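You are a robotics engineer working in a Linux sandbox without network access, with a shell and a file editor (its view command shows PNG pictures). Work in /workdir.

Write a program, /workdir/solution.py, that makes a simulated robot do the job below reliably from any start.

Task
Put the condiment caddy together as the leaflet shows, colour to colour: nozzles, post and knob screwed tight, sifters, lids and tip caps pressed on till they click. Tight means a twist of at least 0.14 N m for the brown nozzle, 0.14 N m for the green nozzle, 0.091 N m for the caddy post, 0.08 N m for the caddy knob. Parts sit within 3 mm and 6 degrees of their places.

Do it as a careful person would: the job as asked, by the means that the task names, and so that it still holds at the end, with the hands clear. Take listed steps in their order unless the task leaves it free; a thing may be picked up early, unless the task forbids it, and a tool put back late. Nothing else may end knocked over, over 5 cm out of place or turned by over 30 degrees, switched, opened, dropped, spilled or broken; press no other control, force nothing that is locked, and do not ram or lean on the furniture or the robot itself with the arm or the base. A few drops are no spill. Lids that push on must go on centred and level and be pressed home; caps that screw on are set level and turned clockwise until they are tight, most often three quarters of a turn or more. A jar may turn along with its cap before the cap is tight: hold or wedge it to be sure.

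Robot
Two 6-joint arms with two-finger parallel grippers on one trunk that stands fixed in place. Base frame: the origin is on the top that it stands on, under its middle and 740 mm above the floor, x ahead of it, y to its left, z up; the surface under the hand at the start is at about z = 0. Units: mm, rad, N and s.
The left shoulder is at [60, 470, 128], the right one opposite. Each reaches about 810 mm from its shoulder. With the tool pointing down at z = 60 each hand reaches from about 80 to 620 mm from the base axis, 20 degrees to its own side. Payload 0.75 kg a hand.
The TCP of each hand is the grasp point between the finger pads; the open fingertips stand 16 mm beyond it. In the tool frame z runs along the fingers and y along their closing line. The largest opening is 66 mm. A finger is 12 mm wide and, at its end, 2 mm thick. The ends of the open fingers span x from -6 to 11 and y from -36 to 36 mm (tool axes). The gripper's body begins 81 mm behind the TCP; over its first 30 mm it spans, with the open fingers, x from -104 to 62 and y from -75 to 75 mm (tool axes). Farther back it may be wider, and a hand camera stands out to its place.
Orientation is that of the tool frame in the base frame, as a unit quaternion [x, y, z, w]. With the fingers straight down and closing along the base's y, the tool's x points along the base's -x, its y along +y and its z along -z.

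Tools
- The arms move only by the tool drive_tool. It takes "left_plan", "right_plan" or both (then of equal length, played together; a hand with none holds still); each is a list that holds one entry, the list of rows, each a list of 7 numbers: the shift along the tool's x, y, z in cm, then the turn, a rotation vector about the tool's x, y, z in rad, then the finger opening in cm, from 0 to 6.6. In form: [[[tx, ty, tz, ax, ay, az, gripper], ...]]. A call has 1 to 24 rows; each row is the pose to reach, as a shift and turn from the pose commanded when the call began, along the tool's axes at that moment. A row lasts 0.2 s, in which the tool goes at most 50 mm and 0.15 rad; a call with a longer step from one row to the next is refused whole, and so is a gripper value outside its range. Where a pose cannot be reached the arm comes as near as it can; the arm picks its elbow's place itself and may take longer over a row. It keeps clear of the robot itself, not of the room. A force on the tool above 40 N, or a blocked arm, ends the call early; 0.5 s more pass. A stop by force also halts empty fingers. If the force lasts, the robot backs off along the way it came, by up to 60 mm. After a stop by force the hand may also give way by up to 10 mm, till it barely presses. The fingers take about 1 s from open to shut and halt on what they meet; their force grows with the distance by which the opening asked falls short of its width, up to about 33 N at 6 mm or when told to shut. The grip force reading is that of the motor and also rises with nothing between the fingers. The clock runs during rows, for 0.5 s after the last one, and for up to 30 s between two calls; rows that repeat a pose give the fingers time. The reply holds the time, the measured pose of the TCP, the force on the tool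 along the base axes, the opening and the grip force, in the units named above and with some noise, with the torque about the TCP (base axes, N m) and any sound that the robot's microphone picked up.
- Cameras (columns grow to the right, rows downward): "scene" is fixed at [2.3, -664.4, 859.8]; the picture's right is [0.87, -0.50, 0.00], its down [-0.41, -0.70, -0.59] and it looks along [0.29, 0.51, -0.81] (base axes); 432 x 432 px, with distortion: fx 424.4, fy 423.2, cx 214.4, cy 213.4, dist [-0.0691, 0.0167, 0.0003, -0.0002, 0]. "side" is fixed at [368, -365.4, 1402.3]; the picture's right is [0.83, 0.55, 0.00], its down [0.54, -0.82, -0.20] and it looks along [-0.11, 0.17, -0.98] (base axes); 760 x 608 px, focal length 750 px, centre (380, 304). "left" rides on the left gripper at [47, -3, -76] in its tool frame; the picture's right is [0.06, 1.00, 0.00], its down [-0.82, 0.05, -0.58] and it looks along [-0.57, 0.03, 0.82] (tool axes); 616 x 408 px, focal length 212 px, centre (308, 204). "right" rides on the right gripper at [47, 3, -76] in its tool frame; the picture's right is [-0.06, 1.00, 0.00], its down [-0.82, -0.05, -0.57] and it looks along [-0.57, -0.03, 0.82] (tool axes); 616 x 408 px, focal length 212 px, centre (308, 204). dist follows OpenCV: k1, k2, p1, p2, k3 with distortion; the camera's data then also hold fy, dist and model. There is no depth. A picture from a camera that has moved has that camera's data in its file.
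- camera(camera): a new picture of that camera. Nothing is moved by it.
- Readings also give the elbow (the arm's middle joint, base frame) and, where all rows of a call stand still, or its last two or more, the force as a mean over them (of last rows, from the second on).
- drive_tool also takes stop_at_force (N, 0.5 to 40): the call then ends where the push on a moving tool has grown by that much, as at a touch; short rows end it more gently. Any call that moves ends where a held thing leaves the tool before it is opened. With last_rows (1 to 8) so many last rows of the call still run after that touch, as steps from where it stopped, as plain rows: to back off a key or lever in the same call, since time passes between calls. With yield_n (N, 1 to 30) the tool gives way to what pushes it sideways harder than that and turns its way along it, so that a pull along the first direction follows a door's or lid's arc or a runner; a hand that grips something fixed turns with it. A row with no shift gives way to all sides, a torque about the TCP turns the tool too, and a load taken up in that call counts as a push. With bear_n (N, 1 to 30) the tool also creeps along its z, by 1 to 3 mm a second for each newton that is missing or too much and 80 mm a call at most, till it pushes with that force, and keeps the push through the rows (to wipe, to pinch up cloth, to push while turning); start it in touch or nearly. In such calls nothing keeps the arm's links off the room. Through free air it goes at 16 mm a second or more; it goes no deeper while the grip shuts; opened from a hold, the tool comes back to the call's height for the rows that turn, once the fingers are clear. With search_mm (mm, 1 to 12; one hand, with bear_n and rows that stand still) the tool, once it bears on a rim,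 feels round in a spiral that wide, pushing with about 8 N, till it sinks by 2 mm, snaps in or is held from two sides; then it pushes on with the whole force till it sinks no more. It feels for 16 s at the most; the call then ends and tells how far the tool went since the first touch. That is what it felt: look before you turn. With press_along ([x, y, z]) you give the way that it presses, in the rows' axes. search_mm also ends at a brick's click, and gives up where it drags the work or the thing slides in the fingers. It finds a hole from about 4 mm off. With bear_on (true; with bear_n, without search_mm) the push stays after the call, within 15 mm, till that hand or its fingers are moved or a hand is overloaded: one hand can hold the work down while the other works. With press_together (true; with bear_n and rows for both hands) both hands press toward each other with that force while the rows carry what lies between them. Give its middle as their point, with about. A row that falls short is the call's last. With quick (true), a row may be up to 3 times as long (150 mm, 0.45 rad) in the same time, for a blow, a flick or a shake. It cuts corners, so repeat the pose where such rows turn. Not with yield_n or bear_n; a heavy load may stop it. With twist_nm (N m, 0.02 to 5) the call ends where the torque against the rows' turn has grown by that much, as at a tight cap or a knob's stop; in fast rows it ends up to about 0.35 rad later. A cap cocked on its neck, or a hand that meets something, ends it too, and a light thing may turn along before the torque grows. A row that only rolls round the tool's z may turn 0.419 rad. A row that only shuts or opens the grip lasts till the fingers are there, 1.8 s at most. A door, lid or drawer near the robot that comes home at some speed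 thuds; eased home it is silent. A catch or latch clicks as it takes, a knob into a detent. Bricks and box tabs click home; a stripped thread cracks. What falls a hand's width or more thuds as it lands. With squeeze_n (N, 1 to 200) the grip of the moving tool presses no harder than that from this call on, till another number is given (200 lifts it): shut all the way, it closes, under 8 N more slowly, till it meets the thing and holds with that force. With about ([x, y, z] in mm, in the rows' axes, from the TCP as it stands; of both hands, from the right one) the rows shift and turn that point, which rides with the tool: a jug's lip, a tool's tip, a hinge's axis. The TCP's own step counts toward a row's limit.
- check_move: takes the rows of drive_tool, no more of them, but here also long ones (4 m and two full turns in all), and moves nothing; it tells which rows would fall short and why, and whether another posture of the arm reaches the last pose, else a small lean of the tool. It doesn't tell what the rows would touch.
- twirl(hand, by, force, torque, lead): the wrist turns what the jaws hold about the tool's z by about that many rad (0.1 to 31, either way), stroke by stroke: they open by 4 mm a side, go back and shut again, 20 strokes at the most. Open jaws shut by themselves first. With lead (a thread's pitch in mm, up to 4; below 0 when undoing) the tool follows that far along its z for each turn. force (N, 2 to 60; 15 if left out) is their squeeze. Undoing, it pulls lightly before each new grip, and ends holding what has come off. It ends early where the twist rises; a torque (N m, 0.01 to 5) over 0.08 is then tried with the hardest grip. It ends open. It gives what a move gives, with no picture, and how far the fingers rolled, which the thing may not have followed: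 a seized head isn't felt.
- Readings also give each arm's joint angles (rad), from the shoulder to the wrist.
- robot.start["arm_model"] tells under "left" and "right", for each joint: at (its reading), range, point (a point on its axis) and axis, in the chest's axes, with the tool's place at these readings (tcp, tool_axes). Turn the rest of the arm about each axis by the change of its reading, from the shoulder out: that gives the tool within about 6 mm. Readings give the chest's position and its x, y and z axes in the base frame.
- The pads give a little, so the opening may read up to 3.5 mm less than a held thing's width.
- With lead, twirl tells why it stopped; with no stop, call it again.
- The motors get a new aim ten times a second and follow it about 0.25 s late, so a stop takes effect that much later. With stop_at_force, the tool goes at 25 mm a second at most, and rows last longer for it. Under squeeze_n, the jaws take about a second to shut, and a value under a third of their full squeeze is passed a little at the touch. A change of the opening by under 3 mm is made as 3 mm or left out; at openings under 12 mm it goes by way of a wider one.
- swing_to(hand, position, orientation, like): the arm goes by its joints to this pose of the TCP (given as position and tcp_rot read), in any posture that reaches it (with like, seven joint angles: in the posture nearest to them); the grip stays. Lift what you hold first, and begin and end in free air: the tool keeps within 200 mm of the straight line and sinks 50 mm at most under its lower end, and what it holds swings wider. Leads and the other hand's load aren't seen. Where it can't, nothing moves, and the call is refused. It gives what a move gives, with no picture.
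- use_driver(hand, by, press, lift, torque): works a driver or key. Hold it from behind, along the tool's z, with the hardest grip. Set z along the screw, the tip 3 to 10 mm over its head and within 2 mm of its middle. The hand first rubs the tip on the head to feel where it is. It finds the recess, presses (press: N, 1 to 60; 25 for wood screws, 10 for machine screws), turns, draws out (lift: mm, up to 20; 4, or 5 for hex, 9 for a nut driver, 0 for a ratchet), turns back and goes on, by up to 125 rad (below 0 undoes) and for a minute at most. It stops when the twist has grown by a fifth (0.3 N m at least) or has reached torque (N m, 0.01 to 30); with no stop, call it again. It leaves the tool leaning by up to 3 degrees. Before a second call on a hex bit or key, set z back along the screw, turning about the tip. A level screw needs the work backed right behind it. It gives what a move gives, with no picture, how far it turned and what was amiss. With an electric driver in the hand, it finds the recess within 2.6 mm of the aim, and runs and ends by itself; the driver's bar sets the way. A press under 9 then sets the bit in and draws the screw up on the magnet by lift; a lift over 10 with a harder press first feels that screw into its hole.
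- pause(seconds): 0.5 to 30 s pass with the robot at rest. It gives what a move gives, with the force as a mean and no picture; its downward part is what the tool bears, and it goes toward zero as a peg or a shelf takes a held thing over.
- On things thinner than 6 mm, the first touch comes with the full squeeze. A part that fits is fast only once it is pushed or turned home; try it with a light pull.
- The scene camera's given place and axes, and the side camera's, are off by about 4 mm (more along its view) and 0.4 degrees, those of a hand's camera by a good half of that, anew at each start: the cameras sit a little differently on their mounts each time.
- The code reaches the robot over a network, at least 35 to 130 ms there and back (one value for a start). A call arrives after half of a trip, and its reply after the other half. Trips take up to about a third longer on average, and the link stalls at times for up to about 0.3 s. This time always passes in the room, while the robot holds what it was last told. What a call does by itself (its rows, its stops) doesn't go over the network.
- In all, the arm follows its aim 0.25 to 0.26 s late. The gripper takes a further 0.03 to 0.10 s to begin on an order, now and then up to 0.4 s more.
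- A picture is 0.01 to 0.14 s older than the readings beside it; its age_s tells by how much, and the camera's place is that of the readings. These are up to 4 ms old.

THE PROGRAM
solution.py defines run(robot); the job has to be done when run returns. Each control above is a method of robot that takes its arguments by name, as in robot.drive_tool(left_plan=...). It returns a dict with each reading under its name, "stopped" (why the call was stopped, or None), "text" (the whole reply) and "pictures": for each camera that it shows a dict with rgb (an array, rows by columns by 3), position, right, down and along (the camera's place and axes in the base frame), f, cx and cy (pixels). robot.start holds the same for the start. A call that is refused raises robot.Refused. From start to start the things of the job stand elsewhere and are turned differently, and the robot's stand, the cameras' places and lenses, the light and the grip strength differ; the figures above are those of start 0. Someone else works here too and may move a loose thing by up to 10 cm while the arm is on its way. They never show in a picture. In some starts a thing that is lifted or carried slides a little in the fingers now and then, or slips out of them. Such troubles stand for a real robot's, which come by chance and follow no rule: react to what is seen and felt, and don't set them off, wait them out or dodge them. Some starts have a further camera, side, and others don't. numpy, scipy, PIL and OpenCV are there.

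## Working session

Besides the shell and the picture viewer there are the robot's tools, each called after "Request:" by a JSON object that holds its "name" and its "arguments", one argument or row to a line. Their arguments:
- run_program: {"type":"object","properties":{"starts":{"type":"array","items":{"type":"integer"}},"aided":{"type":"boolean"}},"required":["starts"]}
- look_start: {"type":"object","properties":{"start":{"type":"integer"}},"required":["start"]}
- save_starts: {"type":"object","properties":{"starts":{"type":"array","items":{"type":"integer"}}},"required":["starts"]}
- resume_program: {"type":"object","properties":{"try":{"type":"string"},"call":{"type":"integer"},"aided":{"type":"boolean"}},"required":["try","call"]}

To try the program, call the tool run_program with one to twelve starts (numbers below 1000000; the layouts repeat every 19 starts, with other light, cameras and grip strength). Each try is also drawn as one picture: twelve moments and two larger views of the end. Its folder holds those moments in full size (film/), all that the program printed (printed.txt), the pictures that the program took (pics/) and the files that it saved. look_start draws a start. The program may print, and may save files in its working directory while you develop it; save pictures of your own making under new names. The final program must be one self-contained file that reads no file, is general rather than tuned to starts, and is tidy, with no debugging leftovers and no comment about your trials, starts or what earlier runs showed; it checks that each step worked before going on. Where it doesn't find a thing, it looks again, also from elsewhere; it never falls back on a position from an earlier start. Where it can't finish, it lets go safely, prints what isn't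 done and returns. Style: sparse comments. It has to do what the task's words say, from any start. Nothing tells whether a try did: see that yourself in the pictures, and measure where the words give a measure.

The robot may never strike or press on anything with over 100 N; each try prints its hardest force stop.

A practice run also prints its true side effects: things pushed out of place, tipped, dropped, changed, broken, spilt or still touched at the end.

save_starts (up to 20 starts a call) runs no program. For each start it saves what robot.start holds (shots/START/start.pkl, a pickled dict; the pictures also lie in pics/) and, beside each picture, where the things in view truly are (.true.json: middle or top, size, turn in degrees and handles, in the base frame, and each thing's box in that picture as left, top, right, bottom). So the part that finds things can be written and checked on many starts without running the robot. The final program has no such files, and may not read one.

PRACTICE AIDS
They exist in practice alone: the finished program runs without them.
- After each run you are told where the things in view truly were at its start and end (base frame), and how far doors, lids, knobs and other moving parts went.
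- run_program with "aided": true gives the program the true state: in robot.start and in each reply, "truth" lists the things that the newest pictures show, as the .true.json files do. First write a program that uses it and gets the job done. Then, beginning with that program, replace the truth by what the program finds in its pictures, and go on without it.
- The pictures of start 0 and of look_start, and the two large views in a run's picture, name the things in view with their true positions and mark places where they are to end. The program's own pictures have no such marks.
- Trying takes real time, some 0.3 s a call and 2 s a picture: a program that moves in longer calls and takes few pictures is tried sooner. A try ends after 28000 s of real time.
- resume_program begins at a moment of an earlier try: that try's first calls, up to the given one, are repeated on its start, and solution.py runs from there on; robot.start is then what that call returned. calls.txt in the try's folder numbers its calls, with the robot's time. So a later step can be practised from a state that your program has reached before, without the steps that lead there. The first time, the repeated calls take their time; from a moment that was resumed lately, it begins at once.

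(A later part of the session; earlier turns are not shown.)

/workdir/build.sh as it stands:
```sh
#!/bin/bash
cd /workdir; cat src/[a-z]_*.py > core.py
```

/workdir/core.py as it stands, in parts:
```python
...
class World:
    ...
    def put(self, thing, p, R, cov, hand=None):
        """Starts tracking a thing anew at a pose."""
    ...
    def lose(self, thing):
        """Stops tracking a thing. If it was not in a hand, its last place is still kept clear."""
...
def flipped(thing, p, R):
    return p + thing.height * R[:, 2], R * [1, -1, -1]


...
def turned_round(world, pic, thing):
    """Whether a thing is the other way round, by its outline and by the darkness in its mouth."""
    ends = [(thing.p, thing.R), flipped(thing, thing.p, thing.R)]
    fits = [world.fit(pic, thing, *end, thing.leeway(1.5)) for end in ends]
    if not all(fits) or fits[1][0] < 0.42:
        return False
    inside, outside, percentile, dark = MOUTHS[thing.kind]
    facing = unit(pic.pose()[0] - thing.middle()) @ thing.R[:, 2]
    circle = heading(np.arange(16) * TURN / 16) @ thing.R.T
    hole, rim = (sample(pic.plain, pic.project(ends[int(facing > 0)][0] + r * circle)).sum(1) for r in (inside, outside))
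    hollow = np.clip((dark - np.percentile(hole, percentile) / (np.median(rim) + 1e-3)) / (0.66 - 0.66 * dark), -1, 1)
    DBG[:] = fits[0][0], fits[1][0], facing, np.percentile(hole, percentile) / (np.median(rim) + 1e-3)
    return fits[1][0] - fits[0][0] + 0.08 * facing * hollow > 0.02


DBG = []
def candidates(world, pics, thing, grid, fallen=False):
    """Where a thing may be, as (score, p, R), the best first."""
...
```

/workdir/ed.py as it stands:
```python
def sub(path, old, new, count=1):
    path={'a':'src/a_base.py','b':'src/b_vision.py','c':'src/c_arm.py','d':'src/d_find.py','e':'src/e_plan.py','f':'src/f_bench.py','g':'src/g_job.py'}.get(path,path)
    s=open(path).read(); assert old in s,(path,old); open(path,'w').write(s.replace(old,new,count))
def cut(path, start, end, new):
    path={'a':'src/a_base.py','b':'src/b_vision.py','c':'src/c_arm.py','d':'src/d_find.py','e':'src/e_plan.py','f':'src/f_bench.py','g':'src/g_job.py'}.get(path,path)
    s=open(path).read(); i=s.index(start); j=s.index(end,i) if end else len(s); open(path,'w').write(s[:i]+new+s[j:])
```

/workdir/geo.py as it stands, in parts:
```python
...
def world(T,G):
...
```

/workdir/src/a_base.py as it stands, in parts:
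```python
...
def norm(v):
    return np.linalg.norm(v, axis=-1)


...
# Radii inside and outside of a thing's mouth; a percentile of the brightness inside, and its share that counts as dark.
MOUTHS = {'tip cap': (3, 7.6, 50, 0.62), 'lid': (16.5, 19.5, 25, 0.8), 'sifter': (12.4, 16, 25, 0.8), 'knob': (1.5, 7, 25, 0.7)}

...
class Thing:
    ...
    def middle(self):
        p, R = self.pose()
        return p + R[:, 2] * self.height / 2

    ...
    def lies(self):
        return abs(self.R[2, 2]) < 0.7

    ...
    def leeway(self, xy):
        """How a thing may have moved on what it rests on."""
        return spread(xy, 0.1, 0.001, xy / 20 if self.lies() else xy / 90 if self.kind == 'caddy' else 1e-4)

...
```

```bash
cd /workdir; cat src/e_plan.py; sed -n 1,260p src/f_bench.py
```

```text
# ---------------------------------------------------------------- keeping clear

# The hand as balls (x, y, z, radius) in the tool frame; a finger's y counts from its pad.
FINGER_BALLS = np.array([
    (0.5, 1.3, 14.5, 1.8), (4, 1.3, 14.5, 1.8), (7.5, 1.3, 14.5, 1.8), (-1, 3, 8, 3), (3.5, 3, 8, 3), (8, 3, 8, 3),
    (-3, 5, 0, 4.8), (2.5, 5, 0, 4.8), (8, 5, 0, 4.8), (-5, 8.5, -12, 7.5), (7, 8.5, -12, 7.5), (-8, 12.5, -24, 10),
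    (7, 12.5, -24, 10), (-11, 15, -38, 12), (11, 15, -38, 12), (-15, 17, -52, 13), (19, 17, -52, 13),
    (-7, 17, -68, 14), (8, 17, -68, 14)])
BODY_BALLS = np.array(
    [(x, y, -92, 17) for x in (-6, 6) for y in np.linspace(-64, 64, 7)]
    + [(x, y, z, 21) for x, z in ((-92, -115), (-70, -122)) for y in (-10, 10)]
    + [(-22, 0, -100, 17), (22, 0, -100, 17), (52, 0, -87, 15), (-46, 0, -125, 17), (0, 0, -140, 38), (0, 0, -195, 45)])


def hand_balls(opening):
    finger = FINGER_BALLS + [0, opening / 2, 0, 0]
    return np.vstack([finger, finger * [1, -1, 1, 1], BODY_BALLS])


def thing_balls(thing, p, R):
    """Balls that fill a thing at a pose."""
    r = min(thing.radius / 2, 6)
    ring = (thing.radius - r) * heading(np.arange(8) * TURN / 8)
    X = np.vstack([ring + z * UP for z in np.linspace(r, thing.height - r, int(thing.height / 22) + 2)])
    return np.c_[p + X @ R.T, np.full(len(X), r)]


class Room:
    """What stands about, as upright tubes (x, y, outer radius, inner radius, top)."""

    def __init__(self, world, skip=()):
        self.world = world
        tubes = [(0, 0, 60, -99, 900)] + [(60, y, r, -999, top) for y in (-470, 470) for r, top in ((125, 30), (60, 190))]
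        self.trays = [t for t in world.things if t.kind == 'tray']
        for thing in world.things + list(world.lost):
            if thing in skip or thing.hand or not thing.pieces:
                continue
            if thing.R[2, 2] < 0.95:
                ends = thing.p + np.outer(np.linspace(0.25, 0.75, int(thing.height / 30) + 2) * thing.height, thing.R[:, 2])
                tubes += [(x, y, 1.15 * thing.radius, -99, z + thing.radius) for x, y, z in ends]
                continue
            for shape, at, _ in thing.pieces:
                inner = shape[-1, 0] if thing.kind == 'caddy' and shape[-1, 0] else -999
                for (r0, z0), (r1, z1) in zip(shape, shape[1:]):
                    if z1 > z0:
                        x, y, z = thing.p + thing.R @ (at + z1 * UP)
                        tubes.append((x, y, max(r0, r1), inner, z))
        self.tubes = np.array(tubes, float)
        # The leaflet leans back from behind the trays.
        self.back = max([t.p[0] + abs(t.R[0, :2]) @ TRAY_HALF for t in self.trays], default=470) + 15

    def gaps(self, X):
        """Distances from points to the nearest thing that stands up from the floor."""
        x, y, outer, inner, top = self.tubes.T
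        rho = np.hypot(X[..., :1] - x, X[..., 1:2] - y)
        sides = [(np.maximum(rho - outer, inner - rho), X[..., 2:] - top)]
        sides += [(abs(tray_distance((X - t.p) @ t.R)[..., None] + 2.5) - 2.5, X[..., 2:] - TRAY_RIM) for t in self.trays]
        out = np.minimum((self.back + 0.5 * X[..., 2] - X[..., 0]) * 0.89, X[..., 1] - self.world.arms[1].wall)
        for a, b in sides:
            out = np.minimum(out, (np.hypot(np.maximum(a, 0), np.maximum(b, 0)) + np.minimum(np.maximum(a, b), 0)).min(-1))
        return out

    def clearance(self, balls, poses):
        """The least gap of balls that ride with the tool, for each of some poses."""
        X = np.array([p + balls[:, :3] @ R.T for p, R in poses])
        low = X[..., 2] - balls[:, 3] - floor_at(self.world, X)
        return np.minimum(self.gaps(X) - balls[:, 3], np.where(balls[:, 3] < 6.5, 12, 1) * low).min(1)


def line(a, b, R, step=8.0):
    return [(a + t * (b - a), R) for t in np.linspace(0, 1, int(norm(b - a) / step) + 2)]


def travel(world, arm, p, R, within=None):
    """Takes the tool to a pose over whatever stands in the way."""
    room = Room(world)
    p0, R0 = arm.pose()
    balls, slid = hand_balls(max(arm.opening, arm.width)), None
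    if arm.held:
        load = thing_balls(arm.held, arm.held.p, arm.held.R)
        balls, slid = np.vstack([balls, load]), load - np.r_[UP @ R0 * arm.held.height / 5, 0]

    def margin(balls, along, most):
        gaps, at = room.clearance(balls, along), np.array([pose[0] for pose in along])
        # Near the ends no more room can be asked for than there is.
        return (gaps - np.minimum(most, np.minimum(gaps[0] + norm(at - p0) / 8, gaps[-1] + norm(at - p) / 8) - 1.5)).min()

    ways = [[]]
    for z in np.arange(max(p0[2], p[2]), 340, 25):
        a, b = (arm.nearest(np.array([*at[:2], z]), turned) for at, turned in ((p0, R0), (p, R)))
        if a is not None and b is not None:
            ways.append([(a, R0), (b, R)])
            out = ((a + b) / 2 - arm.shoulder) * [1, 1, 0]
            middle = tool(np.arctan2(out[1], out[0]))
            ways += [[(a, R0), (arm.shoulder * [1, 1, 0] + r * unit(out) + z * UP, middle), (b, R)] for r in (330,)]
    best = None
    for via in ways:
        poses = via + [(p, R)]
        route = arm.route(poses, 14)
        if abs(np.diff(route, axis=0)).max(initial=0) > 0.5 or not all(arm.reaches(q, 0.04) for q in route[:-1]):
            continue
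        along = [(p0, R0)] + [arm.pose(q) for q in route]
        spare = margin(balls, along, 16)
        if arm.held:
            spare = min(spare, margin(slid, along, 3) / 4)
        if best is None or spare > best[0] + 1:
            best = spare, poses
        if spare >= 0:
            break
    if best is None or best[0] < -12:
        raise Trouble(f'no clear way for the {arm.side} arm')
    arm.move(best[1], 28 if arm.held else 38, within)


# ---------------------------------------------------------------- handling parts

SHAKERS = ('yellow', 'red', 'grey', 'blue')
CRUETS = ('green', 'brown')

# Where a part is gripped: the height on it, how far beyond the TCP that lies, and its width there.
# The height of its seat on its base; how far above the seat it meets the base, and then comes to rest.
Kind = namedtuple('Kind', 'colours base grip depth width seat entry rest')
KINDS = {
    'shaker': Kind(SHAKERS, 'caddy', 44, 2, 41, DECK, 16, 0),
    'sifter': Kind(SHAKERS, 'shaker', 8, 14.5, 34.5, 58, 10, 1),
    'lid': Kind(SHAKERS, 'sifter', 10, 11, 41.5, 3.3, 10.2, 1.3),
    'cruet': Kind(CRUETS, 'caddy', 68, 2, 41, DECK, 16, 0),
    'nozzle': Kind(CRUETS, 'cruet', 8, 10, 33, 98.5, 11.5, 6),
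    'tip cap': Kind(CRUETS, 'nozzle', 14, 6, 17.5, 15, 20, 1.5),
    'post': Kind(['steel'], 'caddy', 120, 0, 14, DECK, 13, 4),
    'knob': Kind(['wood'], 'post', 20, 4, 34.5, 155, 13, 6.5),
}
# Turns of the thread, and the twist that makes it tight.
THREADS = {'nozzle': (1.5, 0.14), 'post': (4, 0.091), 'knob': (6, 0.08)}
# The wall at the table's right end stands this far from the middle of the right tray.
WALL = 385
YAWS = np.arange(-12, 12) * TURN / 24
FINGERTIP = np.array([3.7, 0, 16.5])


class Part(Thing):
    def __init__(self, kind, colour, base):
        super().__init__(kind, colour)
        self.base = base
        self.offset = self.spec.seat * UP
        if base.kind == 'caddy' and colour in RINGS:
            self.offset = self.offset + RING_CENTRES[RINGS.index(colour)]
        self.home = self.offset + getattr(base, 'home', 0)
        self.turned, self.done, self.searches, self.missed = 0.0, False, 0, []

    @property
    def spec(self):
        if self.kind == 'sifter' and self.R[2, 2] * (-1 if self.hand else 1) < 0.75:
            # Unless it is upright, the fingers meet its flange.
            return KINDS['sifter']._replace(grip=1, depth=11, width=40.5)
        return KINDS[self.kind]

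    def seat(self):
        return self.base.p + self.base.R @ self.offset

    def hover(self):
        """The place of the TCP, in the caddy's frame, from which the part goes onto its base."""
        spec = self.spec
        return self.home * [1, 1, 0] + (max(self.home[2] + spec.entry + 8, 75) + spec.grip + spec.depth) * UP


class Grip:
    """A way to take a part; the yaw counts from the part's heading if it lies on its side."""

    def __init__(self, arm, part, yaw, lean=0.0, spare=14.0):
        self.arm, self.part, self.yaw, self.lean = arm, part, yaw, lean
        self.opening, self.shy = part.spec.width + spare, spare < 10

    def pose(self, back=0.0):
        part, axis = self.part, self.part.R[:, 2]
        R = tool(self.yaw + np.arctan2(axis[1], axis[0]) * part.lies(), self.lean)
        if part.stands():
            point = np.array([0 if part.kind in THREADS else 2.5, 0, part.spec.depth])
        else:
            height = part.radius if part.lies() else part.height - part.spec.grip
            point = np.array([FINGERTIP[0], 0, max(part.spec.depth, 21 - height, 11 * self.shy)])
        return part.p + part.spec.grip * axis - R @ (point + back * UP), R

    def clear(self):
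        return clear_of(self.part, *self.pose())


def clear_of(part, p, R):
    """How far the tool must draw back from a pose for its fingertips to be past a part."""
    foot, axis = (part.p - p) @ R[:, 2], part.R[:, 2] @ R[:, 2]
    return FINGERTIP[2] + 1 - foot - min(0, part.height * axis) + part.radius * np.sqrt(max(1 - axis ** 2, 0))


def holds(arm, part):
    return abs(arm.width - part.spec.width) < 3.5


def level(part):
    """The tool's axes that hold a part upright, or on its side if it is too far from that."""
    axis = DOWN @ part.R[:, 2]
    return between(axis, UP if axis[2] > 0.4 else unit(axis * [1, 1, 0])) @ DOWN


class Bench:
    """Finds the parts, takes them up and sets them down."""

    def __init__(self, robot):
        self.arms = [Arm(robot, 'left'), Arm(robot, 'right')]
        self.world = World(self.arms)
        self.caddy = Thing('caddy', 'wood')
        self.parts, self.busy, self.blocked = [], set(self.arms), []
        for kind, spec in KINDS.items():
            for colour in spec.colours:
                bases = [t for t in self.parts if t.kind == spec.base and t.colour in (colour, 'steel')]
                self.parts.append(Part(kind, colour, bases[0] if bases else self.caddy))

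    def park(self, arm):
        if arm in self.busy:
            travel(self.world, arm, np.array([320, 440 * arm.sign, 250]), tool(0))
            self.busy.remove(arm)

    def use(self, arm):
        self.park(self.arms[arm is self.arms[0]])
        self.busy.add(arm)

    def look(self, arm, focus=None):
        """Takes a picture, and gives how well it shows each thing where it is thought to be."""
        self.picture = arm.snap()
        return self.world.observe(self.picture, focus)

    def view(self, arm, p, yaw, focus=None):
        self.use(arm)
        R = tool(yaw)
        p = arm.nearest(np.array(p, float), R)
        if p is None:
            raise Trouble(f'the {arm.side} hand cannot look from there')
        travel(self.world, arm, p, R)
        return self.look(arm, focus)

    def fit_fingers(self, pic):
        fingers = Thing('fingers', None, np.zeros(3))
        fingers.hand = pic.arm
        self.world.track(pic, fingers)
        pic.mask()

    def scan(self, arm):
        """Looks over one side of the table, and gives the pictures."""
        world, tray = self.world, None
        for x, y, yaw in ((285, 165, 0), (330, 80, 0), (200, 100, 0), (300, 260, -0.5), (290, 20, 0.4)):
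            self.use(arm)
            travel(world, arm, arm.nearest(np.array([x, arm.sign * y, 290]), tool(arm.sign * yaw)), tool(arm.sign * yaw))
            pics = [arm.snap()]
            self.fit_fingers(pics[0])
            if find_caddy(world, pics[0], self.caddy):
                break
        else:
            raise Trouble('the caddy was not found')
        for dx, dy, yaw in ((-75, 15, 0), (-20, 20, -0.9), (45, -45, 0), (20, 55, 0.9)):
            middle = tray.p if tray else self.caddy.p + [0, arm.sign * 275, 0]
            self.view(arm, middle + [dx, arm.sign * dy, 255], arm.sign * yaw)
            pics.append(self.picture)
            pose = None if tray else find_tray(pics, arm.sign)
            if pose:
                tray = Thing('tray', 'white')
                world.put(tray, *pose, spread(10, 0.05, 3e-4, 0.05))
                for pic in pics:
                    world.observe(pic)
        if tray and arm.side == 'right':
            arm.wall = tray.p[1] - WALL
        return pics

    def survey(self):
        """Finds the caddy, the trays and the parts, and learns the arms' errors from them."""
        world = self.world
        scans = [self.scan(arm) for arm in self.arms]
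        pics = scans[0] + scans[1]
        # Once more, now that the filter is linearised near the truth.
        for thing in world.things:
            world.forget(thing.slot, spread(20, 0.05, 3e-4, 0.03))
        for arm, scan in zip(self.arms, scans):
            world.forget(arm.slot, world.ARM)
            self.fit_fingers(scan[0])
        for pic in pics:
            world.observe(pic)
        grid = self.floor()
        # Clear finds come first, and of those the tall parts, since they hide others.
        order = ('cruet', 'shaker', 'nozzle', 'knob', 'sifter', 'lid', 'tip cap', 'post')
        for least, part in product((0.58, 0.42), sorted(self.parts, key=lambda t: order.index(t.kind))):
            found = [] if part in world.things else candidates(world, pics, part, grid[grid[:, 2] == TRAY_FLOOR])
            if found and found[0][0] > least:
                self.adopt(part, *found[0][1:])
        for pic in pics:
            world.observe(pic)

    def floor(self):
        grid = ground(60, Room(self.world).back + 20, -700, 700, 0, 3.0).reshape(-1, 3)
        grid[:, 2] = floor_at(self.world, grid)
        return grid

    def adopt(self, part, p, R):
        self.world.put(part, p, R, resting(part, R, 2.5))
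        if part.kind == 'post' and part.stands() and p[2] > 1 and not any(t.kind == 'socket' for t in self.world.things):
            self.world.put(Thing('socket', 'white'), p, R, spread(2.5, 0.1, 0.001))

    def loose_near(self, place, distance):
        loose = [t for t in self.parts if t in self.world.things and not t.support and not t.hand]
        return [t for t in loose if norm((t.middle() - place)[:2]) < distance + t.extent]

    def refind(self, pics, place, grid):
        """Finds the loose parts anew that the pictures of a place do not show where they were."""
        seen = [self.world.observe(pic) for pic in pics]
        for part in self.loose_near(place, 130):
            marks = [marks[part] for marks in seen if marks[part] is not None]
            if len(marks) > 1 and max(marks) < 0.35:
                self.world.lose(part)
                found = candidates(self.world, pics, part, grid, True)
                if found and found[0][0] > 0.52:
                    self.adopt(part, *found[0][1:])

    def search(self, part):
        """Looks for a part, first round the place where it was last, then everywhere."""
        places = [t.p for t in self.world.things if t.kind in ('tray', 'caddy')]
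        places += [np.array([170.0, y, 0]) for y in (0, -250, 250)]
        if part.p is not None:
            places = [part.p] + sorted(places, key=lambda p: norm(p - part.p))
        best, floor = (0.42, None, None), self.floor()
        aside = 60 * heading(2.4 * part.searches) * (part.searches > 0)
        part.searches += 1
        for place in places:
            arm, pics = max(self.arms, key=lambda a: a.spare(place)), []
            for yaw in (0, 1.2, -1.2):
                with suppress(Trouble):
                    self.view(arm, place * [1, 1, 0] + 25 * heading(yaw) + aside + 240 * UP, yaw)
                    pics.append(self.picture)
            grid = floor[norm(floor - place * [1, 1, 0]) < 220]
            self.refind(pics, place, grid)
            for score, p, R in candidates(self.world, pics, part, grid, True) if pics and len(grid) else []:
                score -= 0.1 * sum(norm(p + R[:, 2] * part.height / 2 - at) < part.extent / 2 for at in part.missed)
                if score > best[0]:
                    best = score, (p, R), pics
            if best[0] > 0.55:
                break
        if not best[1]:
            raise Trouble(f'the {part.name} was not found')
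        self.adopt(part, *best[1])
        for pic in best[2]:
            self.world.observe(pic)

    def fitters(self, part):
        """The arms that reach a part's seat."""
        spare = [arm.spare(self.caddy.p + self.caddy.R @ part.hover()) for arm in self.arms]
        return [arm for arm, mm in zip(self.arms, spare) if mm >= min(0, max(spare))]

    def plan_grip(self, part, arms, leans, least=0.5, without=None):
        """The grip with the most room round the fingers, or None."""
        on_base = norm((part.p - part.seat())[:2]) < 8
        room, axis = Room(self.world, [part, part.base if on_base else without]), part.R[:, 2]
        options = []
        for arm, lean, spare in product(arms, leans, (14, 8)):
            for yaw in (0, TURN / 2) if part.lies() else YAWS:
                grip = Grip(arm, part, yaw, lean, spare)
                p, R = grip.pose()
                top = grip.pose(grip.clear())[0]
                if part.lies() and R[:, 2] @ axis > 0.3:
                    continue
                if all(arm.reaches(arm.solve(at, R)) for at in (p, top, p + 20 * UP)):
                    gap = room.clearance(hand_balls(grip.opening), line(p, top, R)).min()
                    cost = 0.7 * abs(np.arctan2(-R[1, 0], -R[0, 0])) + 14 * abs(lean) - min(arm.spare(p), 60) / 20
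                    if gap > least:
                        options.append((min(gap, 9) + 3 * min(gap - 1.5, 0) + spare / 2 - cost, grip))
        return max(options, key=lambda o: o[0])[1] if options else None
```

```bash
cd /workdir; sed -n 261,450p src/f_bench.py
```

```text
    def good_grip(self, part):
        """A grip from which a part goes onto its seat, or else is turned a quarter toward upright."""
        if part.stands():
            return self.plan_grip(part, self.fitters(part), [0])
        return self.plan_grip(part, self.arms, [TURN / 8, -TURN / 8])

    def any_grip(self, part, least=0.5, without=None):
        leans = [0, 0.2, -0.2, 0.4, -0.4] if part.stands() else [0, 0.3, -0.3, TURN / 8, -TURN / 8]
        return self.plan_grip(part, self.arms, leans, least, without)

    def clearing_grip(self, part):
        """A grip on a loose neighbour that keeps the fingers from a part."""
        for other in self.loose_near(part.middle(), part.extent + 45):
            if other is not part and self.any_grip(part, without=other) and (grip := self.any_grip(other)):
                return grip
        return None

    def confirm(self, part, seen, before):
        """Tells whether the last look found a part about where a grip was planned."""
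        if part.support:
            return True
        if (seen[part] or 0) < (0.3 if part.kind == 'post' and part.lies() else 0.42):
            self.world.lose(part)
            part.missed.append(part.middle())
            return False
        if part.kind == 'tip cap' and turned_round(self.world, self.picture, part):
            self.world.put(part, *flipped(part, part.p, part.R), part.leeway(1.5))
        return norm(part.middle() - before[0]) < 5 and part.R[:, 2] @ before[1] > 0.97

    def grasp(self, grip):
        """Closes the fingers on a part, unless one of two looks on the way calls for another plan."""
        arm, part, world = grip.arm, grip.part, self.world
        arm.opening = grip.opening
        p, R = grip.pose()
        before = part.middle(), part.R[:, 2]
        world.stir(part.root(), part.leeway(0.3 if part.support else 2.5))
        above = p + (Grip(arm, part, grip.yaw).clear() + 40) * UP
        if not self.confirm(part, self.view(arm, above, np.arctan2(-R[1, 0], -R[0, 0]), part), before):
            return False
        travel(world, arm, *grip.pose(grip.clear() + 2), within=2)
        world.stir(part.root(), part.leeway(0.3))
        if not self.confirm(part, self.look(arm, part), before):
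            return False
        arm.move([grip.pose(grip.clear()), grip.pose()], 10, 1)
        arm.grip(0)
        if part.kind == 'sifter' and arm.width > part.spec.width + 3.5:
            # The fingertips have met its flange.
            arm.grip(grip.opening)
            arm.move([grip.pose(2)], within=1)
            arm.grip(0)
        if not holds(arm, part):
            world.lose(part)
            part.missed.append(part.middle())
            raise Trouble(f'the fingers did not close on the {part.name}')
        return True

    def lift(self, arm, part):
        p, R = arm.pose()
        # The pads centre the part and turn it square to their closing line.
        axis, point = part.R[:, 2] @ R, (part.p + part.spec.grip * part.R[:, 2] - p) @ R * [1, 0, 1]
        square = between(axis, unit(axis * [1, 0, 1])) @ R.T @ part.R
        self.world.put(part, point - part.spec.grip * square[:, 2], square, self.slack(part, square, 0.6, 0.5, 0.008), arm)
        arm.held = part
        arm.move([(p + (42 if part.kind == 'post' else 22) * UP, R)], 10)
        self.inspect(arm, fresh=True)

    @staticmethod
    def slack(part, R, x, z, tilt):
        """How a held part may lie otherwise in the fingers, turning about where they touch it."""
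        A = carry(-part.spec.grip * R[:, 2])
        return A @ np.diag(np.square([x, 0.15, z, 0.003, tilt, 0.003])) @ A.T

    def inspect(self, arm, focus=None, fresh=False):
        """Looks round with a part in the hand, and takes note if that has slid down in the fingers."""
        part, world = arm.held, self.world
        if not holds(arm, part):
            raise Trouble(f'the {part.name} has slipped out')
        seen = self.look(arm, focus)
        p, R = world.pose_in(self.picture, part)
        axes = R @ part.R.T
        down = axes @ unit(-UP @ axes * [1, 0, 1])

        def fit(drop, cov):
            both = np.kron(np.eye(2), axes)
            quality, _, shift = (world.fit(self.picture, part, p + drop * down, R, both @ cov @ both.T) or (0, 0, p))[:3]
            return quality * (fresh or drop + shift[:3] @ down > -1) - drop / 600, drop

        wide = self.slack(part, part.R, 3, 4, 0.1)
        stay, _ = fit(0, self.slack(part, part.R, 0.4, 0.4, 0.006))
        slide, drop = max(fit(drop, wide) for drop in np.arange(0, part.height * abs(R[2, 2]) / 4 + 1, 5))
        slid = slide > max(stay + 0.1, 0.5)
        if slid:
            part.p = part.p + drop * down @ axes
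            world.stir(part, wide)
        if slid or fresh:
            world.track(self.picture, part)
        return seen

    def lower(self, arm, goal, heights):
        """Lowers the tool step by step till it is held up; gives the height that it got to."""
        free = min(arm.force[2], 0) + 2
        for h in heights:
            aims = arm.leads(arm.route([goal(h)], 4))[0]
            if not arm.send(aims + aims[-1:]):
                raise Trouble(f'the {arm.side} arm was stopped: {arm.reply["stopped"]}')
            lag = arm.pose()[0][2] - goal(h)[0][2]
            if lag > 0.8 and lag + (arm.force[2] - free) / 4 > 2.5:
                break
        return h + lag

    def release(self, arm):
        arm.relax()
        arm.grip(arm.width + 10)
        arm.held = None

    def withdraw(self, arm, part):
        """Draws the open fingers off a part, and looks at it."""
        p, R = arm.pose()
        # A part may cling to a pad; a short dip strips it off.
        self.lower(arm, lambda h: (p + h * UP, R), [-3])
        past = p - (clear_of(part, p, R) + 2) * R[:, 2]
        above = arm.nearest(past + 30 * UP, R)
        arm.move([(past, R)] + ([] if above is None else [(above, R)]), 14)
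        return self.look(arm, part)

    def spots(self, part):
        """Free, flat places that both hands reach, the best first."""
        grid = ground(120, 480, -225, 226, 0, 15.0).reshape(-1, 3)
        grid[:, 2] = floor_at(self.world, grid)
        room = Room(self.world)
        free = room.gaps(grid + 3 * UP) - part.radius
        reach = np.minimum(*(arm.spare(grid + (part.height + 25) * UP) for arm in self.arms))
        score = np.minimum(free, 35) + np.minimum(reach, 40) / 2 + np.minimum(room.gaps(grid + 70 * UP), 130) / 4
        score[(free < 12) | (reach < 4) | (grid[:, 2] > TRAY_FLOOR)] = 0
        out = []
        while score.max() > 0 and len(out) < 6:
            out.append(grid[score.argmax()])
            score[norm(grid - out[-1]) < 35] = 0
        return out

    def set_down(self, arm):
        """Sets the held part down where either hand can take it anew."""
        part, room = arm.held, Room(self.world)

        def pose(spot, yaw, h):
            R = rot(UP * yaw) @ level(part)
            axis = R @ part.R[:, 2]
            foot = spot if axis[2] > 0.5 else spot + part.radius * UP - part.spec.grip * axis
            return foot + h * UP - R @ part.p, R

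        options = []
        for (rank, spot), yaw in product(enumerate(self.spots(part)), YAWS):
            p, R = pose(spot, yaw, 0)
            back = p - (part.height - part.spec.grip + 25) * R[:, 2]
            if all(arm.reaches(arm.solve(at, R)) for at in (p, p + 25 * UP, back)):
                gap = room.clearance(hand_balls(part.spec.width + 10), line(p, back, R, 20)).min()
                axis = R @ part.R[:, 2]
                if axis[2] < 0.5:
                    gap = min(gap, room.clearance(thing_balls(part, part.p, part.R), [(p + 6 * UP, R)])[0])
                # A lying part is best taken from its top end, so that is turned toward the shoulder.
                cost = abs(yaw) if axis[2] > 0.5 else 12 * axis @ unit((spot - arm.shoulder) * [1, 1, 0])
                if gap > 3 and all(norm(spot - other) > 30 for other in self.blocked):
                    options.append((min(gap, 12) - cost - rank, spot, yaw))
        if not options:
            raise Trouble(f'there is no room to set the {part.name} down')

        def handy(option):
            there, (p, R) = copy(part), pose(*option[1:], 0)
            there.p, there.R, there.hand = p + R @ part.p, R @ part.R, None
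            return self.good_grip(there)

        options.sort(key=lambda o: -o[0])
        _, spot, yaw = next(filter(handy, options), options[0])
        goal = partial(pose, spot, yaw)
        travel(self.world, arm, *goal(25))
        self.inspect(arm)
        arm.move([goal(7)], 10, 1.5)
        if self.lower(arm, goal, np.arange(4, -11, -2)) > 9:
            self.blocked.append(spot)
            raise Trouble(f'the {part.name} met something above the table')
        middle, axis = part.middle(), part.pose()[1][:, 2]
        self.release(arm)
        R, lift = posture(part, 0 if axis[2] > 0.5 else TILTS.get(part.kind, [90])[0], np.arctan2(axis[1], axis[0]))
        middle[2] = floor_at(self.world, middle) + lift
        self.world.put(part, middle - R[:, 2] * part.height / 2, R, spread(2, 0.2, 0.002, 1e-4 if axis[2] > 0.5 else 0.05))
        self.withdraw(arm, part)
```

```bash
cd /workdir; cat src/g_job.py
```

```text
# ---------------------------------------------------------------- the job

# Where a part is tried when it does not drop onto its base at once; it is looked at anew for each round.
PECKS = [np.zeros((1, 3)), np.vstack([np.zeros(3), heading(np.array([0, 3, 1, 4, 2, 5]) * TURN / 6)]),
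         2 * heading((np.arange(9) * 4 + 0.5) * TURN / 9)]
ROLL_ENDS = (-2.7, 2.75)
SKIRT = 14.4


class Job(Bench):
    def bring_near(self):
        """Draws the empty caddy by its stud, no farther than needed, till a hand reaches each seat."""
        caddy, world = self.caddy, self.world
        hovers = np.array([part.hover() for part in self.parts])

        def spare(p, turn):
            X = p[..., None, :] + hovers @ (rot(UP * turn) @ caddy.R).T
            return np.maximum(*(arm.spare(X) for arm in self.arms)).min(-1)

        if spare(caddy.p, 0) > 0 or len(world.borne(caddy)) > 1:
            return
        shifts = ground(-140, 41, -100, 101, 0, 4.0).reshape(-1, 3)
        room = Room(world, [caddy])
        gaps = np.min([room.gaps(caddy.p + t * shifts + 5 * UP) for t in (0, 0.25, 0.5, 0.75, 1)], 0) - caddy.radius
        shifts = shifts[gaps > min(8, gaps.max() - 1)]
        options = []
        for turn in np.linspace(-0.42, 0.42, 7):
            costs = norm(shifts) + 25 * abs(turn) + 20 * np.maximum(6 - spare(caddy.p + shifts, turn), 0)
            options.append((costs.min(), turn, caddy.p + shifts[costs.argmin()]))
        _, turn, target = min(options, key=lambda o: o[0])
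        arm = max(self.arms, key=lambda a: a.spare(caddy.p))
        R = tool(-turn / 2)
        stud = (DECK + 2.5) * UP - R @ FINGERTIP
        arm.opening = 22
        self.check_caddy(arm, self.view(arm, caddy.p + stud + 90 * UP, -turn / 2))
        travel(world, arm, caddy.p + stud + 25 * UP, R, 2)
        self.look(arm)
        arm.move([(caddy.p + stud, R)], 8, 0.9)
        arm.grip(0)
        p, R = arm.pose()
        local = (caddy.p - p) @ R, R.T @ caddy.R
        R = rot(UP * turn) @ R
        try:
            arm.move([(target - R @ local[0], R)], 5)
        finally:
            p, R = arm.pose()
            self.release(arm)
            x = (R @ local[1])[:, 0]
            world.put(caddy, (p + R @ local[0]) * [1, 1, 0], rot(UP * np.arctan2(x[1], x[0])), spread(4, 0.05, 3e-4, 0.12))
            arm.move([(p + 25 * UP, R)], 12)
        self.check_caddy(arm, self.view(arm, p + 130 * UP, 0))

    def check_caddy(self, arm, seen):
        """Finds the caddy anew if a look from close above it has not shown it; tells whether it had moved."""
        caddy = self.caddy
        if max(seen[thing] or 0 for thing in self.world.borne(caddy) if thing.radius > 20) > 0.55:
            return False
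        before = caddy.p
        for yaw in (0, 1.2, -1.2):
            seen = self.view(arm, before + 30 * heading(yaw) + 290 * UP, yaw)
            if (seen[caddy] or 0) > 0.45 or find_caddy(self.world, self.picture, caddy):
                return True
        raise Trouble('the caddy was not found again')

    def fetch(self, part):
        """Gets a part upright into a hand that reaches its seat, by way of the table where need be."""
        for _ in range(10):
            if part not in self.world.things:
                self.search(part)
            grip = self.good_grip(part)
            direct = grip and part.stands()
            grip = grip or self.any_grip(part) or self.clearing_grip(part) or self.any_grip(part, -4)
            if not grip:
                self.world.lose(part)
                raise Trouble(f'no hand can get at the {part.name}')
            if self.grasp(grip):
                self.lift(grip.arm, grip.part)
                if direct:
                    return grip.arm
                self.set_down(grip.arm)
        raise Trouble(f'the {part.name} could not be stood up within reach')

    def aim_at_seat(self, arm, part):
        """Takes the held part to above its base; gives the tool's pose for a shift and a height from the seat."""
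        spec, room = part.spec, Room(self.world, [part.base])

        def pose(yaw, aside, h):
            R = rot(UP * yaw) @ level(part)
            return part.seat() + aside + h * UP - R @ part.p, R

        options = []
        for yaw in YAWS:
            p, R = pose(yaw, 0, 0)
            q = arm.solve(p, R)
            if arm.reaches(q, 0.03):
                gap = room.clearance(hand_balls(spec.width + 10), line(p, p + 60 * UP, R)).min()
                options.append((min(gap, 9) - (3 * abs(q[5] - ROLL_ENDS[0]) if part.kind in THREADS else abs(yaw)), yaw))
        if not options:
            raise Trouble(f'the seat of the {part.name} is out of reach')
        pose = partial(pose, max(options)[1])
        p, R = pose(0, max(spec.entry + 30, 95 - part.home[2]))
        above = arm.nearest(p, R)
        travel(self.world, arm, p if above is None else above, R)
        return pose

    def insert(self, arm, part):
        """Sets the held part onto its base, as far as it goes without force."""
        spec, base, world = part.spec, part.base, self.world
        pose = self.aim_at_seat(arm, part)
        if self.check_caddy(arm, self.inspect(arm, base)):
            pose = self.aim_at_seat(arm, part)
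            self.inspect(arm, base)
        heights = np.r_[np.arange(spec.entry, max(spec.entry - 6, spec.rest + 2), -2.5), spec.rest - np.arange(-2, 9, 2)]

        def drops_in(aside):
            arm.move([pose(aside, spec.entry + 4)], 8, 0.9)
            arm.sounds.clear()
            if -6 < self.lower(arm, partial(pose, aside), heights) - spec.rest < min(7, (spec.entry - spec.rest) / 2):
                return True
            arm.move([pose(aside, spec.entry + 4)], 8)
            return False

        for asides in PECKS:
            arm.move([pose(0, spec.entry + 10), pose(0, spec.entry + 7)], 14, 2)
            self.inspect(arm, base)
            if any(map(drops_in, asides * (1.3 if 'post' in (base.kind, part.kind) else 1.8))):
                break
            world.stir(base.root(), base.root().leeway(1))
        else:
            raise Trouble(f'the {part.name} did not go onto its base')
        if not holds(arm, part):
            raise Trouble(f'the {part.name} has slipped out')
        arm.push(6)
        aside = (part.pose()[0] - part.seat()) @ base.R * [1, 1, 0]
        if part.kind in BOTTLES:
            world.mount(part, base, part.offset + aside, spread(1, 0.15, 0.002))
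        else:
            world.mount(part, base, part.offset + spec.rest * UP, spread(0.2, 0.4, 0.003))
        self.jostle(part)
        arm.held, part.turned = None, 0.0

    def jostle(self, part):
        """Allows for work on a part having shifted its bottle in the ring, and the caddy."""
        self.world.stir(self.caddy, spread(0.3, 0.01, 1e-5, 0.01 if part.kind in THREADS else 0.003))
        if part.root().kind in BOTTLES:
            self.world.stir(part.root(), spread(1, 0.01, 1e-4))

    def bear_on(self, arm, part, height, opening):
        """Sets the fingertips down on a flat top of a part."""
        R = between(arm.pose()[1][:, 2], -UP) @ arm.pose()[1]

        def goal(h):
            return part.p + (height + h) * UP - R @ FINGERTIP, R

        arm.grip(opening)
        arm.move([goal(part.height - height + 6), goal(5)], 10, 0.9)
        return self.lower(arm, goal, np.arange(2, -8, -2))

    def click(self, arm, part):
        """Presses a part home, first as it is held, then from above."""
        def pressed(forces):
            for force in forces:
                if not arm.clicked():
                    arm.push(force)
            return arm.clicked()

        if not pressed((11, 16, 21)):
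            self.release(arm)
            self.withdraw(arm, part)
            self.bear_on(arm, part, part.height, 0 if part.kind == 'tip cap' else 18)
            if not pressed((15, 24, 30, 34)):
                raise Trouble(f'the {part.name} did not click')

    def regrip(self, arm, part):
        """Opens, winds the wrist back and closes again, level and on the thread's axis."""
        spec = part.spec
        self.release(arm)
        arm.roll(ROLL_ENDS[0] - arm.q[5])
        arm.drags.append(-arm.twist)
        R = between(arm.pose()[1][:, 2], -UP) @ arm.pose()[1]
        height = spec.rest * max(1 - part.turned / (THREADS[part.kind][0] * TURN), 0)
        self.world.mount(part, part.base, part.offset + height * UP, spread(0.2, 1, 0.003))
        self.jostle(part)
        self.look(arm)
        arm.move([(part.seat() + (height + spec.grip + spec.depth) * UP, R)], within=0.8)
        arm.grip(0)
        if not holds(arm, part):
            raise Trouble(f'the fingers did not close on the {part.name}')

    def tighten(self, arm, least, step, count):
        """Turns on in small steps till the twist, less the wrist's own friction, stays over a value."""
        friction, twists = max(np.median(arm.drags), 0.04), []
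        for _ in range(count):
            arm.roll(step, step / 2)
            twists.append(arm.twist - friction)
            # The readings are noisy: the fewer of them agree, the higher they must be.
            if any(len(twists) >= n and f(twists[-n:]) > k * least for n, f, k in ((3, np.mean, 1), (2, min, 1.2), (1, min, 3))):
                return True
        return False

    def screw(self, arm, part):
        """Screws down the post or the knob."""
        turns, tight = THREADS[part.kind]
        while part.turned < (turns + 2) * TURN:
            if arm.q[5] > ROLL_ENDS[1] - 0.5:
                self.regrip(arm, part)
            arm.push(6)
            start, left = arm.q[5], turns * TURN - part.turned
            if left > 1.1:
                free = arm.roll(min(ROLL_ENDS[1] - start, left - 0.9), 0.35, twist_nm=0.12)
            else:
                free = arm.roll(min(ROLL_ENDS[1] - start, 1.4), 0.06, twist_nm=0.08)
            part.turned += arm.q[5] - start
            if not free or arm.twist > 0.15:
                if arm.q[5] > ROLL_ENDS[1] - 0.5:
                    self.regrip(arm, part)
                arm.push(10)
                if self.tighten(arm, 1.35 * tight, 0.05, 11):
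                    return
                part.turned += 0.55
        raise Trouble(f'the {part.name} did not come tight')

    def screw_nozzle(self, arm, part):
        """Runs a nozzle down, then tightens it while bearing on it so that the cruet's foot holds on the deck."""
        turns, tight = THREADS[part.kind]
        end = turns * TURN + 0.9
        while part.turned < end - 0.1:
            if arm.q[5] > ROLL_ENDS[1] - 0.5:
                self.regrip(arm, part)
            arm.push(15)
            start = arm.q[5]
            arm.roll(min(ROLL_ENDS[1] - start, 2.8, end - part.turned), 0.3)
            part.turned += max(arm.q[5] - start, 0.1)
        self.world.mount(part, part.base, part.offset, spread(0.2, 0.5, 0.003))
        for _ in range(2):
            self.release(arm)
            self.jostle(part)
            self.withdraw(arm, part)
            arm.roll(ROLL_ENDS[0] + 0.5 - arm.q[5])
            self.look(arm, part)
            self.bear_on(arm, part, SKIRT, 24)
            arm.push(15)
            arm.grip(0)
            for _ in range(3):
                arm.push(25)
                arm.push(31)
                if self.tighten(arm, 1.3 * tight, 0.2, 7):
                    return
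        raise Trouble(f'the {part.name} did not come tight')

    def install(self, part):
        if part not in self.world.things:
            self.search(part)
            if part.kind in BOTTLES and part.stands() and norm(part.p - part.seat()) < 5:
                self.world.mount(part, part.base, part.offset, spread(1.5, 0.15, 0.002))
                part.done = True
                return
        if part.support:
            grip = self.plan_grip(part, self.fitters(part), [0], -4)
            if not grip:
                raise Trouble(f'no hand can get at the {part.name}')
            arm = grip.arm
            self.grasp(grip)
        else:
            self.bring_near()
            arm = self.fetch(part)
            self.insert(arm, part)
        if part.kind in THREADS:
            p, R = arm.pose()
            if R[2, 2] > -0.9995 or norm((p - part.seat())[:2]) > 2:
                self.regrip(arm, part)
            (self.screw_nozzle if part.kind == 'nozzle' else self.screw)(arm, part)
        elif part.kind not in BOTTLES:
            self.click(arm, part)
        if part.kind not in BOTTLES:
            self.world.mount(part, part.base, part.offset, spread(0.2, 0.4, 0.003))
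            self.jostle(part)
            part.done = True
        self.release(arm)
        if self.in_place(arm, part, self.withdraw(arm, part)):
            part.done = True
        elif part.kind in BOTTLES:
            self.world.lose(part)
            raise Trouble(f'the {part.name} does not stand in its ring')
        elif part.root().kind in BOTTLES:
            self.stand_up(part.root())

    def in_place(self, arm, part, seen):
        """Whether the last look, or one of two more from above, shows a part on its seat."""
        z = max([part.p[2] + part.height + 70] + [t.p[2] + t.height + 35 for t in self.world.borne(self.caddy)])
        for yaw in (0, 1.3):
            if (seen[part] or 0) < 0.38:
                seen = self.view(arm, [*part.p[:2], z], yaw, part)
        return (seen[part] or 0) >= 0.38 and norm((part.p - part.seat())[:2]) < 5

    def stand_up(self, bottle):
        """Stands a fallen bottle in its ring again, as one thing with the parts on it."""
        print(f'Setback: the {bottle.name} is not seen in its ring.')
        world, stack = self.world, self.world.borne(bottle)
        plain = bottle.pieces, bottle.height
        bottle.pieces = [(shape, at + t.home - bottle.home, colour) for t in stack for shape, at, colour in t.pieces]
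        bottle.height = stack[-1].home[2] + stack[-1].height - DECK
        for part in stack:
            world.lose(part)
            part.done = False
        world.lost -= set(stack[1:])
        self.attempt(partial(self.install, bottle), 3, lambda: bottle.done)
        if bottle.done:
            bottle.pieces, bottle.height = plain
            for part in stack[1:]:
                world.mount(part, part.base, part.offset, spread(0.2, 0.4, 0.003))
                part.done = True

    def review(self):
        """Looks over the caddy for bottles that have fallen since they were put in."""
        arm = max(self.arms, key=lambda a: a.spare(self.caddy.p))
        seen = self.view(arm, self.caddy.p + [30, 0, 290], 0)
        for bottle in self.parts:
            if bottle.kind in BOTTLES and bottle.done and not self.in_place(arm, self.world.borne(bottle)[-1], seen):
                self.stand_up(bottle)

    def put_away(self, arm):
        """Gets rid of the held part after a step that went wrong."""
        part = arm.held
        for _ in range(2):
            with suppress(Trouble):
                if arm.held and holds(arm, part):
                    p, R = arm.pose()
                    arm.move([(p + 25 * UP, R)], 10)
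                    self.set_down(arm)
        if not arm.held:
            return
        p, R = arm.pose()
        if holds(arm, part):
            with suppress(Trouble):
                self.lower(arm, lambda h: (p + h * UP, R), np.arange(0, -p[2], -4))
        arm.held = None
        self.world.lose(part)
        if norm((part.p - part.seat())[:2]) < 8:
            self.world.put(part, part.seat() + part.spec.rest * UP, part.base.R, spread(1.5, 1.5, 0.02))

    def recover(self):
        """Frees the hands after a step that went wrong."""
        for arm in self.busy.copy():
            arm.relax()
            if arm.held:
                self.put_away(arm)
            arm.grip(max(arm.opening, arm.width + 10))
            p, R = arm.pose()
            back = [at for at in (p - mm * R[:, 2] for mm in (60, 40, 20)) if arm.reaches(arm.solve(at, R), 0.03)]
            with suppress(Trouble):
                arm.move([(at, R) for at in back[:1] or [p]], 12)

    def attempt(self, step, tries, finished=lambda: False):
        for _ in range(tries):
            try:
                return step()
            except Trouble as trouble:
                print(f'Setback: {trouble}.')
                self.recover()
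            if finished():
                return

    def assemble(self):
        self.survey()
        for part in self.parts:
            if part.kind == 'post':
                self.attempt(self.review, 2)
            if part.base is self.caddy or part.base.done:
                self.attempt(partial(self.install, part), 5, lambda: part.done)
        self.attempt(self.review, 2)

    def finish(self):
        for arm in self.arms:
            self.attempt(partial(self.park, arm), 2)
        left = [part.name for part in self.parts if not part.done]
        print('Not done: ' + ', '.join(left) + '.' if left else 'The caddy is put together.')


def run(robot):
    job = Job(robot)
    try:
        job.assemble()
    except (Trouble, robot.Refused) as trouble:
        print(f'Stopped: {trouble}.')
        job.recover()
    job.finish()
```

```bash
cd /workdir; python3 - <<'E'
from ed import *
sub('d',"    DBG[:] = fits[0][0], fits[1][0], facing, np.percentile(hole, percentile) / (np.median(rim) + 1e-3)\n","")
sub('d',"DBG = []\n","")
sub('a',"'lid': (16.5, 19.5, 25, 0.8), 'sifter': (12.4, 16, 25, 0.8)","'lid': (16.5, 19.5, 25, 0.7), 'sifter': (12.4, 16, 25, 0.7)")
cut('f',"        if (seen[part] or 0) < (0.3 if part.kind == 'post'","        return norm(part.middle() - before[0]) < 5",
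"""        doubtful = part.kind == 'tip cap' or (part.searches and part.kind in MOUTHS and not part.lies())
        if doubtful and turned_round(self.world, self.picture, part):
            self.world.put(part, *flipped(part, part.p, part.R), part.leeway(1.5))
        elif (seen[part] or 0) < (0.3 if part.kind == 'post' and part.lies() else 0.42):
            self.world.lose(part)
            part.missed.append(part.middle())
            return False
""")
sub('f',"if part.lies() and R[:, 2] @ axis > 0.3:","if part.lies() and lean and R[:, 2] @ axis > 0.3:")
E
./build.sh; cat devsol.py dev.py; ls runs/031_start24 | head -20; head -c 1500 runs/031_start24/calls.txt
```

```text
import sys; sys.path.insert(0,'/workdir')
import dev
def run(robot): dev.go(robot)
# development harness: logs and checkpoints round core
import sys, os, pickle, time, traceback, functools
sys.path.insert(0,'/workdir')
import numpy as np, cv2
import core
from core import *
from dv import overlay, truth
from dev0 import Log
class Count(Log):
    def __init__(s,robot):
        s.truth={}; super().__init__(robot); s.n=0
    def _put(s,name,kw,rep):
        s.__dict__['n']=s.__dict__.get('n',-1)+1; s.truth.update(truth(rep)); s.t=rep.get('t',s.__dict__.get('t',0)); super()._put(name,kw,rep)
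G={'depth':0}
def log(*a):
    G['f'].write(f"{G['robot'].n:4d} {G['robot'].t:6.1f} "+'  '*G['depth']+' '.join(str(x) for x in a)+'\n'); G['f'].flush()
def save(J,name):
    r=J.arms[0].robot; pic=J.__dict__.pop('picture',None); reps=[a.reply for a in J.arms]
    for a in J.arms: a.robot=None; a.reply={k:v for k,v in a.reply.items() if k!='pictures'}
    os.makedirs('ck',exist_ok=True); pickle.dump(J,open(f'ck/{r.n:04d} {name}.ck','wb'))
    for a,rep in zip(J.arms,reps): a.robot=r; a.reply=rep
    J.picture=pic
def extra(rep):
    return [l for l in rep['text'].split('\n') if l and not l.startswith(('left_','right_','chest','t:','left joints','right joints','truth'))]
def brief(x):
    if isinstance(x,Thing): return x.name
    if isinstance(x,Arm): return x.side
    if isinstance(x,Grip): return f'Grip({x.arm.side},{x.part.name},yaw {x.yaw:.2f},lean {x.lean:.2f},open {x.opening})'
    if isinstance(x,np.ndarray): return str(x.round(1)) if x.size<8 else '..'
    if isinstance(x,(float,np.floating)): return f'{x:.2f}'
    if isinstance(x,(list,tuple)): return '['+','.join(brief(y) for y in x[:5])+']'
    if isinstance(x,(int,bool,np.bool_,str)): return str(x)
    return ''
def trace(cls,name):
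    f=getattr(cls,name)
    def g(self,*a,**k):
        log('>',name,*[brief(x) for x in a]); G['depth']+=1
        try: r=f(self,*a,**k)
        except Trouble as e: log('TROUBLE',e); raise
        finally: G['depth']-=1
        if brief(r): log('=',name,brief(r))
        return r
    setattr(cls,name,g)
def hook():
    for n in 'search adopt clearing_grip good_grip grasp lift lower withdraw set_down'.split(): trace(Bench,n)
    for n in 'review stand_up in_place check_caddy insert bear_on click regrip tighten screw screw_nozzle recover put_away'.split(): trace(Job,n)
    send=Arm.send
    def send2(a,aims,**k):
        r=send(a,aims,**k); p,R=a.pose(); h=a.held
        log(a.side[0],len(aims),p.round(1),'tilt',np.degrees(R[:2,2]).round(1),'q6 %.2f'%a.q[5],'F',a.force.round(1),'T',a.twist,'w',a.width,k or '',*extra(a.reply)); return r
    Arm.send=send2
    look=Bench.look
    def look2(J,arm,focus=None):
        snap=arm.snap; 
        def s2():
            pic=snap(); del arm.snap; save(J,'look'); return pic
        arm.snap=s2
        Q=look(J,arm,focus); log('LOOK',{t.name:round(float(q),2) for t,q in Q.items() if q is not None and t.kind!='tray'})
        os.makedirs('ov',exist_ok=True); cv2.imwrite(f"ov/{G['robot'].n:04d}.jpg",overlay(J.world,J.picture,2),[1,88]); return Q
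    Bench.look=look2
    track=World.track
    def track2(W,pic,t,*a):
        p0,R0=t.p,t.R; q=track(W,pic,t,*a)
        if a and norm(t.p-p0)>0: log('RECAPTURED',t.name,q,p0.round(1),'->',t.p.round(1))
        if t.hand and t.pieces: log('in hand',t.name,q and round(float(q),2),p0.round(1),'->',t.p.round(1),'axis',np.degrees(R0[:2,2]).round(1),'->',np.degrees(t.R[:2,2]).round(1))
        return q
    World.track=track2
    install=Job.install
    def install2(J,part):
        save(J,'install '+part.name); log('=== install',part.name); n=G['robot'].n
        install(J,part)
        s=f'{part.name} seated; calls {n}-{G["robot"].n} t {G["robot"].t:.0f} off {(part.p-part.seat()).round(1)}'; log(s); print(s)
    Job.install=install2
    survey=Bench.survey
    def survey2(J):
        survey(J); save(J,'survey'); T=G['robot'].truth
        log('errors',[np.degrees(a.errors[:6]).round(1) for a in J.arms])
        for t in J.world.things: log(t.name,t.middle().round(1),t.R[:,2].round(2),T.get(t.name,{}).get('centre',''))
        print('missing after survey',[t.name for t in J.parts if t not in J.world.things])
    Bench.survey=survey2
def go(robot,ck=None,only=None,last=None):
    robot=Count(robot); G['robot']=robot; G['f']=open('log.txt','w'); hook()
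    try:
        if ck is None and only is None: return core.run(robot)
        if ck:
            J=pickle.load(open(ck,'rb')); robot.n=int(os.path.basename(ck)[:4])
            for a in J.arms: a.robot=robot
            import dv; dv.fresh(J)
        else:
            J=Job(robot); J.survey()
        if callable(only): return only(J)
        for part in J.parts:
            if not part.done and (only is None or part.name in only or part.kind in only) and (part.base is J.caddy or part.base.done): J.attempt(partial(J.install,part),3,lambda:part.done)
        J.finish()
    except Exception: traceback.print_exc(file=sys.stdout)
    finally: print('cpu',round(time.process_time()))
calls.txt
ck
film
film.png
log.pkl
log.txt
ov
pics
printed.txt
solution.py
1 1.4 s drive_tool
2 3.2 s drive_tool
3 3.4 s camera
4 5.2 s drive_tool
5 5.3 s camera
6 8.0 s drive_tool
7 8.1 s camera
8 10.6 s drive_tool
9 10.7 s camera
10 13.2 s drive_tool
11 13.2 s camera
12 15.7 s drive_tool
13 18.1 s drive_tool
14 18.2 s camera
15 20.0 s drive_tool
16 20.1 s camera
17 22.8 s drive_tool
18 22.9 s camera
19 25.4 s drive_tool
20 25.4 s camera
21 28.0 s drive_tool
22 28.1 s camera
23 42.5 s drive_tool
24 42.6 s camera
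25 44.0 s drive_tool
26 44.8 s drive_tool
27 45.6 s drive_tool
28 45.8 s camera
29 47.7 s drive_tool
30 49.1 s drive_tool
31 52.4 s drive_tool
32 53.4 s drive_tool
33 54.6 s drive_tool
34 56.0 s drive_tool
35 57.6 s drive_tool
36 57.7 s camera
37 59.6 s drive_tool
38 59.7 s camera
39 63.4 s drive_tool
40 63.5 s camera
41 64.4 s drive_tool
42 64.5 s camera
43 66.5 s drive_tool
44 67.8 s drive_tool
45 69.2 s drive_tool
46 69.3 s camera
47 73.7 s drive_tool
48 73.8 s camera
49 75.5 s drive_tool
50 76.5 s drive_tool
51 77.6 s drive_tool
52 78.6 s drive_tool
53 79.6 s drive_tool
54 80.6 s drive_tool
55 81.8 s drive_tool
56 82.8 s drive_tool
57 85.0 s drive_tool
58 85.1 s camera
59 88.5 s drive_tool
60 92.4 s drive_tool
61 92.5 s camera
62 93.9 s drive_tool
63 94.0 s camera
64 95.9 s drive_tool
65 96.7 s drive_tool
66 97.5 s drive_tool
67 99.2 s drive_tool
68 100.7 s drive_tool
69 100.7 s camera
70 103.8 s drive_tool
71 103.9 s camera
72 105.8 s drive_tool
73 106.1 s camera
74 107.1 s drive_tool
75 107.9 s drive_tool
76 108.7 s drive_tool
77 109.
```

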